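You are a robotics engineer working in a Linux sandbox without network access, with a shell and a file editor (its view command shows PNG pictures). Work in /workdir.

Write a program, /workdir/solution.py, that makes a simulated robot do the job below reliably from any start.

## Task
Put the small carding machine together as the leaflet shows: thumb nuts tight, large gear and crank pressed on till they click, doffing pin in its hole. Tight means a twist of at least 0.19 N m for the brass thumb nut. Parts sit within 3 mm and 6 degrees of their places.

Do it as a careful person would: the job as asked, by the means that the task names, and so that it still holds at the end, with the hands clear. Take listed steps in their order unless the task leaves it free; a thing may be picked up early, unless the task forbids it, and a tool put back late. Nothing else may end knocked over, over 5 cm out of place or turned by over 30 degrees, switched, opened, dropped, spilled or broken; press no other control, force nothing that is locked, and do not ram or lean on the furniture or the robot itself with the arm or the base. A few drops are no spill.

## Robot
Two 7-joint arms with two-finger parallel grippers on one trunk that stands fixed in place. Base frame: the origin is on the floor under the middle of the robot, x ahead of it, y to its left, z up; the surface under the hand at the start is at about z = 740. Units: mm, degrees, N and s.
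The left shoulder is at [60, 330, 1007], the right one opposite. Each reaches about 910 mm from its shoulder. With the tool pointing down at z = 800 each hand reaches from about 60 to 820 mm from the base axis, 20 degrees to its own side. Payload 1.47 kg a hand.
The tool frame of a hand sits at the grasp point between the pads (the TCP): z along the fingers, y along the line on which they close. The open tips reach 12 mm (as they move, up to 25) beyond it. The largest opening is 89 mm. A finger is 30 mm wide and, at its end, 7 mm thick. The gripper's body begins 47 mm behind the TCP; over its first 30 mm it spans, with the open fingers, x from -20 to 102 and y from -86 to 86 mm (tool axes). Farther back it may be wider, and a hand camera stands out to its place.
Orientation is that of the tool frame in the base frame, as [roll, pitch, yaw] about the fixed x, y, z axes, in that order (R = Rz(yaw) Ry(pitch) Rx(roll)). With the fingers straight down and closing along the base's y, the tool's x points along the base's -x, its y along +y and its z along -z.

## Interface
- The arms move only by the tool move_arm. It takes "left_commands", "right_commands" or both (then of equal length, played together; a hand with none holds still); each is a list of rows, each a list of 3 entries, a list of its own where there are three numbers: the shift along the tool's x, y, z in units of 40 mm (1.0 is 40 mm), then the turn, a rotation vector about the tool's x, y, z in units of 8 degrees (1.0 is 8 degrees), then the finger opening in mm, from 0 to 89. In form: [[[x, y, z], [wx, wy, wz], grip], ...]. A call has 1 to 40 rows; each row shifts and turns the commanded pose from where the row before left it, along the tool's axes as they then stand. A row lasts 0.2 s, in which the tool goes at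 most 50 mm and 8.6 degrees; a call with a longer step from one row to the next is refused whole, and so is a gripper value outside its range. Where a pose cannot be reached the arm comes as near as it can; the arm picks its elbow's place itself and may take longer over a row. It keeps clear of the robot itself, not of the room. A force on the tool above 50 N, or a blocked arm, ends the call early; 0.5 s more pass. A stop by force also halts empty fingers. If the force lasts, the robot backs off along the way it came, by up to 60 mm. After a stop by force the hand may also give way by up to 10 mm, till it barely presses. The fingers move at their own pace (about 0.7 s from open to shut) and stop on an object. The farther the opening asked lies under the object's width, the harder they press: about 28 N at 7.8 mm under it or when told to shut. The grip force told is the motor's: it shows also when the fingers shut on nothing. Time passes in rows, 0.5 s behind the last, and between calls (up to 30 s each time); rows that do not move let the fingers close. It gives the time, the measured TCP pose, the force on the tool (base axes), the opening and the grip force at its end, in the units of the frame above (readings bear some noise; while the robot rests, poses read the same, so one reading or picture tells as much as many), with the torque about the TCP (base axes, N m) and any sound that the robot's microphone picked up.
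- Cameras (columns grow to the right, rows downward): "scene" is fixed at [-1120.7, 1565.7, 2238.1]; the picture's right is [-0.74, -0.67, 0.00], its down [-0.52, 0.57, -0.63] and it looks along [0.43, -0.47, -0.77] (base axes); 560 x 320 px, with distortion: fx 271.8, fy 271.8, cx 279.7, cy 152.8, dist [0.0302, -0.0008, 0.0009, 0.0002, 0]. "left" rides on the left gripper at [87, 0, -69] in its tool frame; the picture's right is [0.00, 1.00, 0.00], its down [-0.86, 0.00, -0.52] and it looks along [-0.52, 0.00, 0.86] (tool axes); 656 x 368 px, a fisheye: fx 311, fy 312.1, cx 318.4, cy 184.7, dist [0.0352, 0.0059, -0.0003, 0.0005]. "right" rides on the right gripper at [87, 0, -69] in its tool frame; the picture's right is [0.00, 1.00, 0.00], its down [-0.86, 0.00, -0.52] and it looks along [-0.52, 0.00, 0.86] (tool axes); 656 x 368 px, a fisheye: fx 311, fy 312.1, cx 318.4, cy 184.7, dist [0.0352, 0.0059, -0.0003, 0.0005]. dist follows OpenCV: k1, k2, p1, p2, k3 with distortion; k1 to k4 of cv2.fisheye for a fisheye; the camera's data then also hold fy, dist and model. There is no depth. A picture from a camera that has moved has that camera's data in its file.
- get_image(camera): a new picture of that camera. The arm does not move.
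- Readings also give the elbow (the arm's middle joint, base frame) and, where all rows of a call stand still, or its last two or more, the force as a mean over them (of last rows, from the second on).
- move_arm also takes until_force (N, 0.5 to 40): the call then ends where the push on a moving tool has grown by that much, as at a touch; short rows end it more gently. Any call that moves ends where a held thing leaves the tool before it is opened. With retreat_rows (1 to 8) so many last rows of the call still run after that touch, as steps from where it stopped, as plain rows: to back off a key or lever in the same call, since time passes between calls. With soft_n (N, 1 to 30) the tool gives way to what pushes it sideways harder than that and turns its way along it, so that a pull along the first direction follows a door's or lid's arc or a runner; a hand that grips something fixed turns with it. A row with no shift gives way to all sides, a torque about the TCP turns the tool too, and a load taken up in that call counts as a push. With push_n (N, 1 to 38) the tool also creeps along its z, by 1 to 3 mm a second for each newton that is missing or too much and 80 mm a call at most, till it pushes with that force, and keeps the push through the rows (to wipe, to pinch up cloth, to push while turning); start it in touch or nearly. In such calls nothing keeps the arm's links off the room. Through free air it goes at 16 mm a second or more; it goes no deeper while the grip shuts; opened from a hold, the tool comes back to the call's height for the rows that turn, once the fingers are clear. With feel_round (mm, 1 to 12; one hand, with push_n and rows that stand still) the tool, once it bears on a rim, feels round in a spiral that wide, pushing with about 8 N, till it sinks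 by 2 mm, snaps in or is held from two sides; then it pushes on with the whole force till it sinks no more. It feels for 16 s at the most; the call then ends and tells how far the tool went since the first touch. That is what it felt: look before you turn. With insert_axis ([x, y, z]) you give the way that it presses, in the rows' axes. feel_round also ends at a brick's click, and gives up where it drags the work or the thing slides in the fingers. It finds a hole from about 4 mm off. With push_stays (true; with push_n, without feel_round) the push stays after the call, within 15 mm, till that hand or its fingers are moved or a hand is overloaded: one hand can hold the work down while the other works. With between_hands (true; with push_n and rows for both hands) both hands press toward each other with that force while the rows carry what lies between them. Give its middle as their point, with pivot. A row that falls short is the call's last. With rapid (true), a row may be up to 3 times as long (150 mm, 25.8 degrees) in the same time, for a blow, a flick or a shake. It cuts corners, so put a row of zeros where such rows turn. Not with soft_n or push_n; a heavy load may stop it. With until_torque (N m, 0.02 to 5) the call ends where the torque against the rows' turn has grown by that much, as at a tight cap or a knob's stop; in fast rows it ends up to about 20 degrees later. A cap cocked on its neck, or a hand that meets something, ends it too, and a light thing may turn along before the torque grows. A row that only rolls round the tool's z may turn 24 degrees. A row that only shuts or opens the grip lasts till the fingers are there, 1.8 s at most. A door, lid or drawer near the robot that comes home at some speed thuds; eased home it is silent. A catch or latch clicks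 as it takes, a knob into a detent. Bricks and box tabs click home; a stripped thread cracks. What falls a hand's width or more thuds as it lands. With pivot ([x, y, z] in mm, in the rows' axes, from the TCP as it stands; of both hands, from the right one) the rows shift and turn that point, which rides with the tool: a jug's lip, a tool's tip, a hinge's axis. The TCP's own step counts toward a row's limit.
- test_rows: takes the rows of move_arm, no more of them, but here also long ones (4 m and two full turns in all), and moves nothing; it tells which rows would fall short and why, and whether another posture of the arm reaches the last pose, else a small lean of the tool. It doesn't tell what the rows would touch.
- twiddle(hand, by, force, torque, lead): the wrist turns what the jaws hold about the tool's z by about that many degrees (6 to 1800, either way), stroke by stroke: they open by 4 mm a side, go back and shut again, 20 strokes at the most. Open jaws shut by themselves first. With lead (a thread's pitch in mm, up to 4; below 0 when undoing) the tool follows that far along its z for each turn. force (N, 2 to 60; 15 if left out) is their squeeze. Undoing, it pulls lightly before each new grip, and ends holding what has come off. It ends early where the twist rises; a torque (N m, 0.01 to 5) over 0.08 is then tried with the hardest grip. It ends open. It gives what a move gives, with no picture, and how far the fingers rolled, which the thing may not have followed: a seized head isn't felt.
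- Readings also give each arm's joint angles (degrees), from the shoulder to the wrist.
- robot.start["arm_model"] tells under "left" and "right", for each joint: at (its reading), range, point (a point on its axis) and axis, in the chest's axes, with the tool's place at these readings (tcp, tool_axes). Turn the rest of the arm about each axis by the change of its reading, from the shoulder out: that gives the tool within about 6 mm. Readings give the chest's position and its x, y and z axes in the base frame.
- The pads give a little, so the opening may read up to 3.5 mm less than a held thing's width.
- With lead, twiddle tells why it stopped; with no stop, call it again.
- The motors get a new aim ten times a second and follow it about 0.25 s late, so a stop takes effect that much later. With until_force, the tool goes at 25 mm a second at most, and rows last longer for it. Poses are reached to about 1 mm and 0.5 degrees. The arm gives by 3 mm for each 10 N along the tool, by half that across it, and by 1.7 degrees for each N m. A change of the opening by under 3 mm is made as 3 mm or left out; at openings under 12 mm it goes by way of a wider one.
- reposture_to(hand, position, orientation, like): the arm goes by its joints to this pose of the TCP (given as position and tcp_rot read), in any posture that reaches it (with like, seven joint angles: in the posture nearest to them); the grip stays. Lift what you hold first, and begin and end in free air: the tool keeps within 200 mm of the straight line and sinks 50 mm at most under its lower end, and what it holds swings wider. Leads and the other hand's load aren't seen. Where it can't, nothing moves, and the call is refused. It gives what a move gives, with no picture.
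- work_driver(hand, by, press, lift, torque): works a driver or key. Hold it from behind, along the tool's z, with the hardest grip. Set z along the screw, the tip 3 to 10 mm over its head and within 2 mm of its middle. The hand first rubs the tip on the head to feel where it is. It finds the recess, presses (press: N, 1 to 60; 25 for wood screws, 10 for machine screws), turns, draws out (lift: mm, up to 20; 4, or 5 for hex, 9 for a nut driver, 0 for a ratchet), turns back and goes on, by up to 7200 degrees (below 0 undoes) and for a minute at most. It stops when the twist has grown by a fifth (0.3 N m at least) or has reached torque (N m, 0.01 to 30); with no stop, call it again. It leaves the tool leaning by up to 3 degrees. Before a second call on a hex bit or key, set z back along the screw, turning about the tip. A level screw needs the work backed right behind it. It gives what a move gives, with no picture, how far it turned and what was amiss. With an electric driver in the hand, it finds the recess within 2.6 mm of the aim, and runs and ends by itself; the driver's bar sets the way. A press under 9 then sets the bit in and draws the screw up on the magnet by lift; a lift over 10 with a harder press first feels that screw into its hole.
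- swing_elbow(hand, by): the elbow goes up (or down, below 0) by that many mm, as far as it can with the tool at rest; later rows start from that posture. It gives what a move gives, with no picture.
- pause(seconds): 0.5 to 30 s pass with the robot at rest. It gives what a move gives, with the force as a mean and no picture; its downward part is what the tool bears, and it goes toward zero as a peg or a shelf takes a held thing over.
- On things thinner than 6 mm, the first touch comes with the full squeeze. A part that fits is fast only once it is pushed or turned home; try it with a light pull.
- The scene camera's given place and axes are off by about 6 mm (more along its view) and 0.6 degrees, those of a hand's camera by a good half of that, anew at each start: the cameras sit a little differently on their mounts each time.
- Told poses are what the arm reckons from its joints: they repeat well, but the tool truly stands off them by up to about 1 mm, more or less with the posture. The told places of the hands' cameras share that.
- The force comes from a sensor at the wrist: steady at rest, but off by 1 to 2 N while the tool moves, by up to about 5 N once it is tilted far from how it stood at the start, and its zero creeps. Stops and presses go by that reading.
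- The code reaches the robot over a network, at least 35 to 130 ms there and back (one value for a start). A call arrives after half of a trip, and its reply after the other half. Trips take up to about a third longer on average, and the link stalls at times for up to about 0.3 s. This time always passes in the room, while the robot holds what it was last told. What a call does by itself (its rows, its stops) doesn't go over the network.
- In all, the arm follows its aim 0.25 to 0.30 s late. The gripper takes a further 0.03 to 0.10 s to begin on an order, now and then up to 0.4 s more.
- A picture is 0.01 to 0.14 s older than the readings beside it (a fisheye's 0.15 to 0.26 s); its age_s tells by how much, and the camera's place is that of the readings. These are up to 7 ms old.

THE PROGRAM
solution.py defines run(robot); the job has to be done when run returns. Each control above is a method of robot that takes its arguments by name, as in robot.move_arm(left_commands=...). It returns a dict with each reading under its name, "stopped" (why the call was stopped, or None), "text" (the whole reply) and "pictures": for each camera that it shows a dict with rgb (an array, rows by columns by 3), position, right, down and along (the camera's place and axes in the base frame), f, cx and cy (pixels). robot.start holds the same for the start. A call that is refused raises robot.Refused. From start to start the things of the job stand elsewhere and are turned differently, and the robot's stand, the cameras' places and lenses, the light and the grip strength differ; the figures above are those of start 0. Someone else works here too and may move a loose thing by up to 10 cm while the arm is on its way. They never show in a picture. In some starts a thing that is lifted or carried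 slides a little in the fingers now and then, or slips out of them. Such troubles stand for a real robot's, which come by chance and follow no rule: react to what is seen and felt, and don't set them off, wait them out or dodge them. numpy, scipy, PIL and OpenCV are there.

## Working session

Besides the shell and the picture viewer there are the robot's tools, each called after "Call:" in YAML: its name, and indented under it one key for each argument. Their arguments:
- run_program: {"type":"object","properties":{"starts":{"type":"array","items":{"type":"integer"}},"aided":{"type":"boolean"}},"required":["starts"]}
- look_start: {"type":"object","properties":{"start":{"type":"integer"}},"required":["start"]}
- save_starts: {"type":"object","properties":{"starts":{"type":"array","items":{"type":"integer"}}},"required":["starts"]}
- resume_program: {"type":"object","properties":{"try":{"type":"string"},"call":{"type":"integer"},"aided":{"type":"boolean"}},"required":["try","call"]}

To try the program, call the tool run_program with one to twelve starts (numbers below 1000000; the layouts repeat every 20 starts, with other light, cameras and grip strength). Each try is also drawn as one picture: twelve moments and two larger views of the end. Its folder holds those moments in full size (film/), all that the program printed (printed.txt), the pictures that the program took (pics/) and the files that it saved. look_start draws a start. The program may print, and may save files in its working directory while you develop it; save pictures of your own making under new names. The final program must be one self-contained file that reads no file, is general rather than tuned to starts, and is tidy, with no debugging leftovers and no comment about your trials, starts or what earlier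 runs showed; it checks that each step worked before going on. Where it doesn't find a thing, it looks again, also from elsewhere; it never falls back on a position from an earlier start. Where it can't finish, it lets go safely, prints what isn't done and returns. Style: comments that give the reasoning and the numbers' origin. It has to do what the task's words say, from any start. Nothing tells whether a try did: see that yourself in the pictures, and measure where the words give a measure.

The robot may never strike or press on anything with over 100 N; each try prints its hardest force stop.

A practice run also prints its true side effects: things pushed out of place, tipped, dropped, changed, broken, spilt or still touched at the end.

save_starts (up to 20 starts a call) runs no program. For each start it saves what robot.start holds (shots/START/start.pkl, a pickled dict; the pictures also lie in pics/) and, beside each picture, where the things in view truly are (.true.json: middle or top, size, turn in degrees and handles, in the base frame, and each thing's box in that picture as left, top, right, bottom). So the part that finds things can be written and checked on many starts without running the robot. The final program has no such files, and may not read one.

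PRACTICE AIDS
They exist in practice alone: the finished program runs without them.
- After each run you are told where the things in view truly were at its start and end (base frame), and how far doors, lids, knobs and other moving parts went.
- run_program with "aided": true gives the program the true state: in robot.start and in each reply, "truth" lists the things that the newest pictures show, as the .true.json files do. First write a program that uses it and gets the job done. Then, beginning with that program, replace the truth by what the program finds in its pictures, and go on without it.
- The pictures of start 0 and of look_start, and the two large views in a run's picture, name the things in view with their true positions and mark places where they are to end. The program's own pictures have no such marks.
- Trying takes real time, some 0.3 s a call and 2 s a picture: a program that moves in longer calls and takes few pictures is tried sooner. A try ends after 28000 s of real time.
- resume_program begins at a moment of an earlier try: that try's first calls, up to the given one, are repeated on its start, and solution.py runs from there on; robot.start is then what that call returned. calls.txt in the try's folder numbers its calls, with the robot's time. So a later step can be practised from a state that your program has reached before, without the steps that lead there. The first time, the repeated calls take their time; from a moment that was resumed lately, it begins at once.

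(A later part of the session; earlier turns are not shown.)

View /workdir/tmp/a.png

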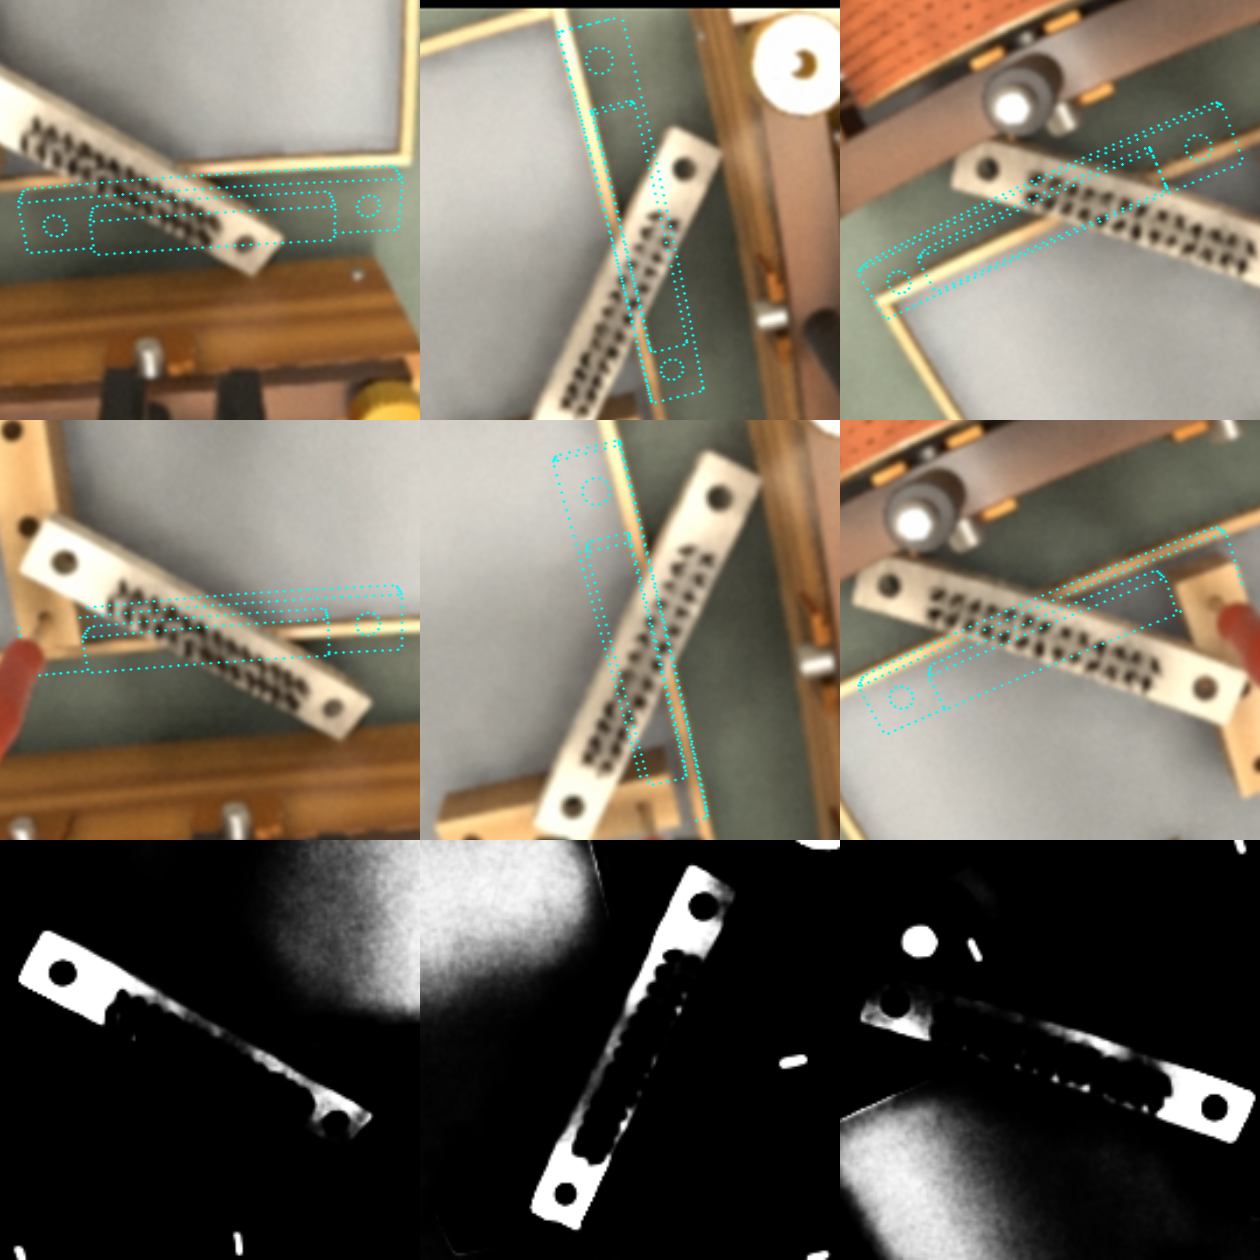

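```bash
cd /workdir && wc -l src/* && cat src/70_job.py
```

```text
   124 src/10_geometry.py
   190 src/20_shapes.py
    39 src/25_parts.py
    96 src/27_kinds.py
   253 src/30_pictures.py
   201 src/35_search.py
    42 src/40_room.py
   160 src/45_grasps.py
   198 src/50_arm.py
   497 src/60_bench.py
   188 src/65_looking.py
   442 src/70_job.py
  2430 total
# ----------------------------------------------------------------------------
# The job.
# ----------------------------------------------------------------------------

ATTEMPTS = 20  # for each step, counting the moves that only lay a part anew
REPEATS = 5  # of one and the same trouble
SEATED = 2.0  # mm short of its seat at which a part counts as home; the task allows 3
# The same for a nut, which is only 2 mm higher on its stud's tip, and for parts yet to be pressed over a catch.
HOME = {"nut": 1.2, **dict.fromkeys(CLICKING, 6)}
TIGHT = 0.25  # N m: a third over what the task asks, and within what the fingers' friction gives
# Offsets along the frame's x and y at which a part that meets an edge is tried again: across the
# walls while it is still high, and all round once it is low enough for its grooves or studs.
LOW = 14
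HIGH_HOPS = np.array([(0, y) for y in (0.5, -0.5, 1.5, -1.5, 2.7, -2.7, 4, -4)])
LOW_HOPS = np.array([(r * np.cos(a), r * np.sin(a))
                     for r, n in ((1.1, 6), (2.1, 10)) for a in np.arange(n) * 2 * np.pi / n])


class Assembler(Inspector):
    placed = None  # the part that is in its seat but not yet checked, and the move that brought it
    bracing = False

    def close_on(self, arm, thing, grasp):
        """From the standoff, go gently to a grasp and close the fingers on the thing."""
        T = thing.T @ grasp.T
        thing.upset = True
        arm.go(T @ shift(0, 0, -22), 12)
        if arm.creep(T, 5, 4) and gap(arm.T, T)[0] > 2:
            raise Trouble(f"the fingers met something on their way to the {thing.kind.name}")
        # The pads centre the thing between them; along them, it stays where it lay.
        x, _, z = (inverse(arm.T) @ T)[:3, 3]
        arm.jaws(0)
        if not -3.5 - grasp.give * grasp.width < arm.width - grasp.width < 3 or arm.width < 1:
            raise Trouble(f"the fingers did not close on the {thing.kind.name}")
        arm.held, arm.grasp, arm.origin, arm.way_out = thing, grasp, arm.T, Z
        arm.hold = shift(x, 0, z) @ inverse(grasp.T if grasp.square is None else grasp.square)

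    def let_go(self, arm):
        arm.held = None
        arm.jaws(release_width(arm.grasp))
        arm.back_off(-STANDOFF * arm.T[:3, 2])

    def together(self, paths, **options):
        """Move hands at once, each through its poses; gives the reason if they were stopped."""
        rows = {f"{arm.side}_commands": arm.rows_through(poses) for arm, poses in paths.items()}
        reply = self.robot.move_arm(**rows, **options)
        for arm in paths:
            arm.read(reply)
        return reply["stopped"]

    def carry_frame(self, places, force):
        """Both hands make the frame's own moves from wherever they are, so they don't work against each other."""
        for first in range(0, len(places) - 1, 40):
            start, *rest = places[first:first + 41]
            paths = {arm: [F @ inverse(start) @ arm.T for F in rest] for arm in self.arms}
            stopped = self.together(paths, until_force=force)
            if stopped:
                raise Trouble(f"the frame did not get through: {stopped}")

    def lower_frame(self):
        flat = standing(*self.frame.T[:2, 3], TABLE, heading(self.frame.T[:3, 0]))
        drops = {arm: (arm.T - flat @ inverse(arm.hold))[2, 3] + 1.5 for arm in self.arms if arm.held}
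        self.together({arm: [moved(arm.T, -Z * drop * k / 10) for k in range(1, 11)] for arm, drop in drops.items()},
                      until_force=18)
        for arm in drops:
            self.let_go(arm)
        self.move_frame(flat)

    def place_frame(self):
        """Bring the frame to where it is built on. It weighs 18 N, which is more than one hand may carry."""
        def stands_at(goal):
            return np.less(gap(goal, self.frame.T), (12, FRAME_PLAY)).all() and self.frame.T[2, 3] < TABLE + 1.5

        self.sight_frame(self.frame_known_to or self.arms[0])
        goal = self.frame_place()
        if stands_at(goal):
            return True
        path, pair = self.plan_carry(goal)
        for arm in self.arms:
            self.park(arm)
        for arm, grasp in zip(self.arms, pair):
            arm.grip = grasp.width + FRAME_SPARE
            self.visit(arm, self.frame.T @ grasp.T @ shift(0, 0, -60))
            self.check_frame(arm.look())
        self.frame_known_to, start = None, self.frame.T
        for arm, grasp in zip(self.arms, pair):
            self.close_on(arm, self.frame, grasp)
        self.carry_frame([between(start, path[0], k / 8) for k in range(9)], 25)
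        self.carry_frame(path, 18)
        self.lower_frame()
        self.sight_frame(self.arms[0])
        return stands_at(goal)

    def check_frame(self, picture):
        """In place, half of its edges or more are borne out; chance does so for a third."""
        others = self.others(self.frame)
        if picture.shows_enough(self.frame, others) and agreement(FRAME, self.frame.T, [picture], others, 2.5) < 0.36:
            self.frame_known_to = None
            raise Trouble("the frame is not where it was")

    def choose(self, seat):
        """The loose part that is easiest to bring to this seat, and the arm for it."""
        if not self.loose(seat.name):
            self.survey_again(KINDS[seat.name])
        if not self.loose(seat.name):
            raise Trouble(f"no {seat.name} was found")
        plans = {thing: self.plan_direct(thing, seat) for thing in self.loose(seat.name)}
        thing = min(plans, key=lambda thing: plans[thing][1] - 5 * thing.worth)
        move, cost = plans[thing]
        return thing, move.arm if cost < REGRASP_COST + 3 else self.arms[int(thing.middle[1] < 0)]

    def drag(self, thing):
        """The pads grip better than the table does. Aimed 2.5 mm below their first touch, they press with some 8 N."""
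        arm, T, by = self.plan_drag(thing)
        self.engage(arm)
        self.tried.append((arm, T))
        arm.grip, thing.upset = 0, True
        self.visit(arm, moved(T, 30 * Z))
        if arm.creep(moved(T, -8 * Z), 3, 2):
            start = moved(arm.T, -2.5 * Z)
            arm.play(arm.rows_through([start, *arm.path(start, moved(start, by), 5, 2)]), until_force=18)
            thing.T = moved(thing.T, (arm.T - start)[:3, 3] * (1, 1, 0))
        arm.creep(moved(arm.T, 30 * Z), 10, 5)
        self.frame_known_to = None

    def fetch(self, seat):
        """Pick up a part for this seat; gives the move that it is held for, or none if it could only be shifted."""
        thing, arm = self.choose(seat)
        for _ in range(3):
            self.sight_frame(arm)
            pictures = self.examine(arm, thing)
            if not pictures:
                self.things.remove(thing)
                raise Trouble(f"the {seat.name} is gone")
            move = self.plan_next(thing, seat)[0] or self.plan_rescue(thing)
            if move is None:
                self.drag(thing)
                return None
            if move.arm is arm:
                break
            arm = move.arm
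        else:
            self.sight_frame(arm)
            pictures = []
        before = thing.T
        self.tried.append((arm, thing.T @ move.grasp.T))
        arm.grip = move.opening
        self.visit(arm, thing.T @ move.grasp.T @ shift(0, 0, -STANDOFF))
        picture = arm.look()
        others = self.others(thing)
        # From this close a mm makes 2.5 pixels; a part that is gone leaves a worth of about 0.15.
        if (not self.refit(thing, pictures + [picture]) or thing.kind.deviation(thing.T, before)[0] > 4
                or picture.shows_enough(thing, others) and worth(thing.kind, thing.T, [picture], others, 2.5) < 0.25):
            raise Trouble(f"the {seat.name} is not where it was")
        unladen = arm.force[2]
        self.close_on(arm, thing, move.grasp)
        if arm.creep(moved(arm.T, 35 * Z), 15, 3):
            arm.check_grip()
            raise Trouble(f"the {seat.name} is stuck")
        arm.load, arm.snapped = np.clip(unladen - arm.force[2], 0, 5), False
        return move

    def check_hold(self, arm):
        """Look how the part sits in the fingers; gives the picture. It can turn about the closing line and
        slide along the pads as well, but the more a fit has of that, the more clearly better it has to be."""
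        thing, picture = arm.held, arm.look()
        pivot = arm.T @ shift(0, 0, finger_tip(arm.width) - 5)
        fits = [fit(thing.shape, thing.T, [picture], np.array([slide, 0.2, slide, 0.2, swivel, 0.2]), pivot,
                    searches=int(swivel > 1)) for slide, swivel in ((0.5, 0.4), (0.5, 6), (3, 5))]
        scores = [agreement(thing.shape, T, [picture], within=2) for T in fits]
        if max(scores) < 0.42:
            raise Trouble(f"the {thing.kind.name} has shifted in the fingers")
        thing.T = fits[np.argmax(np.subtract(scores, (0, 0.06, 0.12)))]
        arm.hold = inverse(arm.T) @ thing.T
        picture.blinds.append(Thing(thing.shape, thing.T))
        return picture

    def lay_down(self, move):
        arm, thing, T = move.arm, move.arm.held, move.goal @ move.grasp.put
        self.visit(arm, moved(T, 35 * Z))
        arm.creep(moved(T, -5 * Z), 3 + arm.load)
        self.let_go(arm)
        thing.T = move.goal

    def put_back(self, arm):
        """The part may have swung round in the fingers, so all the way is gone by feel."""
        arm.creep(moved(arm.T, 40 * arm.way_out), 15, 5)
        arm.check_grip()
        arm.way_out, goal = Z, arm.origin
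        self.visit(arm, moved(goal, Z * max(35, (arm.T - goal)[2, 3])), by_feel=True)
        arm.creep(moved(goal, -10 * Z), 4 + arm.load, 5)
        arm.check_grip()
        self.let_go(arm)

    def brace(self, seat):
        """Set the left fingers against the far wall, as nearly in line with the push as there is room.
        Without any, the frame's own weight has to hold it."""
        def further(option):
            T, opening, touching = option
            return (self.strain(left, T) + tightness(self.hand_room(left, T, opening, self.things))
                    + tightness(self.hand_room(left, touching, opening, self.others(self.frame)) + 2))

        left, F = self.arms[0], self.frame.T
        option, _ = cheapest([
            (abs(aside) / 15 + (99 - y) / 4 + abs(opening - 50) / 20 + (z > 90),
             (F @ down(seat.T[0, 3] + aside, y, z, yaw), opening, F @ down(seat.T[0, 3] + aside, 85, z, yaw)))
            for aside in (0, -15, 15, -40, 40, -65, 65) for y in (99, 91) for z in (88.5, 102)
            for opening in (50, 35, 75, 15) for yaw in (90, -90)], further)
        if option:
            T, left.grip, _ = option
            self.visit(left, moved(T, 30 * Z))
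            self.bracing = True
            if left.creep(T, 4, 4) or not left.creep(moved(T, -20 * F[:3, 1]), 3, 1.5):
                raise Trouble("the frame is not where it was")

    def unbrace(self):
        """The left arm gives under the push, so the frame may have slid by some mm."""
        left, self.frame_known_to = self.arms[0], None
        if self.bracing:
            self.bracing = False
            left.back_off(6 * self.frame.T[:3, 1])
            left.creep(moved(left.T, 60 * Z), 10, 5)
            self.park(left)

    def feel_in(self, arm, seat):
        way, start = self.frame.T[:3, :3] @ seat.way, arm.T
        arm.play(arm.still(3), push_n=seat.push, feel_round=3, insert_axis=(-way @ arm.T[:3, :3]).tolist())
        # The frame slides only under some 10 N.
        if np.linalg.norm(np.cross((arm.T - start)[:3, 3], way)) > 2.5 and seat.push >= 10:
            self.frame_known_to = None

    def insert(self, seat, move):
        """Bring the held part to its seat, as far as it is to be brought in the fingers."""
        arm = move.arm
        local, lead = inverse(self.frame.T) @ move.goal, seat.lead - seat.stop
        way = self.frame.T[:3, :3] @ seat.way
        home = HOME.get(seat.name, SEATED)

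        def tool(out, x=0, y=0):
            return moved(self.frame.T @ shift(x, y) @ local, way * out) @ inverse(arm.hold)

        def short():
            return (arm.T - tool(0))[:3, 3] @ way

        def press(*hop):
            """Till a part is low, nothing should take its weight."""
            if short() < LOW + 6 or not arm.creep(tool(LOW - 2, *hop), 3.5, 2):
                arm.creep(tool(-1.5, *hop), 4 + arm.load * way[2], 2)

        def hop_about(hops, low, high):
            """Gives the hop that was tried last, if any."""
            last = np.zeros(2)
            for hop in hops:
                if low < short() < high:
                    arm.go(tool(short() + 3, *hop), 1.5)
                    press(*hop)
                    last = hop
            return last

        self.visit(arm, tool(lead + HOVER))
        arm.way_out = way
        for _ in range(2):
            self.check_frame(self.check_hold(arm))
            if not self.allows(arm, arm.posture(tool(0)), 1) or self.hand_room(
                    arm, tool(0), release_width(arm.grasp), self.others(arm.held)) < -3:
                raise Trouble(f"the {seat.name} has shifted in the fingers")
            arm.go(tool(lead + 6), 6)
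            press()
            if seat.name == "pin":  # it is so long that it would swivel in the fingers rather than slide on its tip
                hop_about(LOW_HOPS, home, lead + 4)
            if not seat.push:
                hop_about(LOW_HOPS + hop_about(HIGH_HOPS, LOW, lead + 4), SEATED, min(LOW, lead + 4))
            elif home < short() < lead + 4 or seat.name in CLICKING:
                touched = short()
                self.feel_in(arm, seat)
                if home < short() < touched - 2 and not arm.empty:  # it has found its hole, but sticks in it
                    self.feel_in(arm, seat._replace(push=seat.push + 6))
            arm.check_grip()
            if short() <= home:
                if seat.name == "pan":  # drawn against the end board, its front is clear of the lip
                    arm.creep(tool(0, -6), 3, 1)
                    arm.creep(moved(arm.T, -way * (seat.stop + 1.5)), 4 + arm.load, 1.5)
                arm.held.seat, self.placed = pose(-seat.way * seat.stop) @ local, (arm.held, move)
                return
            arm.back_off(way * (lead + HOVER - short()))
            if self.frame_known_to is None:
                break
        raise Trouble(f"the {seat.name} did not go in")

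    def tighten(self, arm):
        """The thread's pitch is 1 mm, a nut takes some six turns, and a call's 20 strokes make over two."""
        arm.held = None
        for _ in range(4):
            stopped = arm.read(arm.robot.twiddle(hand=arm.side, by=1800, lead=1.0, torque=TIGHT))
            arm.grip = arm.width
            if stopped:
                break
        arm.back_off(-STANDOFF * arm.T[:3, 2])
        return "torque asked" in (stopped or "")

    def press_home(self, arm, thing):
        """The pads' friction may not carry the whole push, so press on the hub's end with the shut fingers.
        A push fit takes up to 35 N."""
        axis, face = thing.T[:3, 2], apply(thing.T, (0, 0, thing.shape.holes[:, 3].max()))
        arm.jaws(0)
        edge = apply(arm.T, (15 * np.sign(-axis @ arm.T[:3, 0]), 0, finger_tip(0)))
        T = moved(arm.T, face - edge)
        arm.go(moved(T, 10 * axis), 6)
        arm.creep(moved(T, -15 * axis), 4, 2)
        arm.play(arm.still(8), push_n=38)
        if not arm.snapped:
            arm.back_off(10 * axis)
            arm.creep(moved(arm.T, -45 * axis), 40, 1.5)
        arm.back_off(45 * axis)

    def fasten(self, seat):
        """Finish with the part that the fingers hold in its seat."""
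        thing, (arm, *_) = self.placed
        self.frame_known_to = None  # it stands loose, and may have been shoved
        if seat.name == "nut":
            thing.fast = self.tighten(arm)
            return
        self.let_go(arm)
        if seat.name in CLICKING and not arm.snapped:
            self.press_home(arm, thing)
        thing.fast = arm.snapped or seat.name not in CLICKING
        if seat.way[1]:
            self.unbrace()

    def take_hold_again(self, seat):
        thing, move = self.placed
        if seat.way[1]:
            self.brace(seat)
        move.arm.grip = release_width(move.grasp) + 2
        self.visit(move.arm, thing.T @ move.grasp.T @ shift(0, 0, -STANDOFF))
        self.close_on(move.arm, thing, move.grasp)
        if seat.push:
            self.feel_in(move.arm, seat)

    def inspect(self, seat):
        """Look at the placed part; tells whether it is home and fast. It was felt to be in its seat, so a
        fit elsewhere has to be clearly better. A part that is not even on its way in is a loose thing again."""
        thing, (arm, *_) = self.placed
        self.sight_frame(arm)
        kind, others, way = thing.kind, self.others(thing), self.frame.T[:3, :3] @ seat.way
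        thing.T = self.frame.T @ thing.seat
        pictures = self.views(arm, thing.middle, CLOSE_HEIGHT + 0.5 * kind.shape.radius + 20, (-35, 35), thing)
        if seat.name == "crank":  # it swings with the drum
            thing.T = fit(CRANK, thing.T, pictures, np.array([0, 0, 0, 0, 0, 12]), thing.T, others)
            thing.seat = inverse(self.frame.T) @ thing.T
        near = fit(kind.shape, thing.T, pictures, np.array([0.7, 0.7, 0.5, 0.5, 0.5, 0.5]), others=others, searches=0)
        far = settle(kind, thing.T, pictures, others)
        worths = [worth(kind, T, pictures, others) for T in (near, far)]
        found = far if worths[1] > worths[0] + 0.08 else near
        out = (apply(found, kind.shape.middle) - thing.middle) @ way
        # Half hidden in its seat, a part keeps two thirds or more of its sure worth; an empty seat has under half.
        in_line = max(worths) > 0.55 * kind.sure and np.less(
            kind.deviation(found, moved(thing.T, out * way)), (4.5, 8)).all()
        if in_line and out < 2.5 and thing.fast:
            self.placed = None
            return True
        if in_line and seat.push:
            thing.T = moved(thing.T, max(out, 0) * way)
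            return False
        thing.T, thing.seat, self.placed = found, None, None
        raise Trouble(f"the {seat.name} does not sit right")

    def build(self, seat):
        """One try at a step; tells whether it is done."""
        if self.placed is None:
            move = self.fetch(seat)
            if move is None:
                return False
            if not move.grasp.final:
                self.lay_down(move)
                return False
            if seat.way[1]:
                self.brace(seat)
            self.insert(seat, move)
        elif self.inspect(seat):
            return True
        else:
            self.take_hold_again(seat)
        self.fasten(seat)
        return self.inspect(seat)

    def recover(self):
        """Put back what the hands still hold, draw them clear, and look for what has slipped out."""
        self.unbrace()
        slipped = []
        for arm in self.arms:
            if arm.held and (arm.empty or arm.held.seat is not None):
                slipped += [(arm, arm.held)] * (arm.held is not self.frame and arm.held.seat is None)
                arm.held = None
        if any(arm.held is self.frame for arm in self.arms):
            self.lower_frame()
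        for arm in self.arms:
            if arm.held:
                self.put_back(arm)
            elif self.travel_room(arm, arm.T) < TRAVEL_ROOM:
                arm.jaws(max(arm.grip, arm.width + 6, 12))
                arm.creep(arm.T @ shift(0, 0, -STANDOFF), 10, 5)
        for arm, thing in slipped:
            thing.T = standing(*thing.middle[:2], TABLE) @ thing.kind.rests[0]
            if not self.look_round(arm, thing):
                self.things.remove(thing)

    def attempt(self, step):
        """Try a step till it is done."""
        troubles, troubled, self.tried = collections.Counter(), False, []
        for _ in range(ATTEMPTS):
            try:
                if troubled:
                    self.recover()
                troubled = False
                if step():
                    return
            except (Trouble, self.robot.Refused) as trouble:
                troubles[str(trouble)] += 1
                if troubles[str(trouble)] == REPEATS:
                    raise
                print(f"Trying again, as {trouble}.")
                troubled = True
        raise Trouble("it was tried too often")


def run(robot):
    job = Assembler(robot)
    steps = [("frame", job.place_frame)] + [(seat.name, functools.partial(job.build, seat)) for seat in SEATS]
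    try:
        job.survey()
        while steps:
            job.attempt(steps[0][1])
            steps.pop(0)
        print("The carding machine is put together.")
    except (Trouble, robot.Refused) as trouble:
        print(f"Stopped, as {trouble}. Not done: {', '.join(name for name, _ in steps)}.")
    with contextlib.suppress(Trouble, robot.Refused):
        job.recover()
    for arm in job.arms:
        with contextlib.suppress(Trouble, robot.Refused):
            job.park(arm)
```

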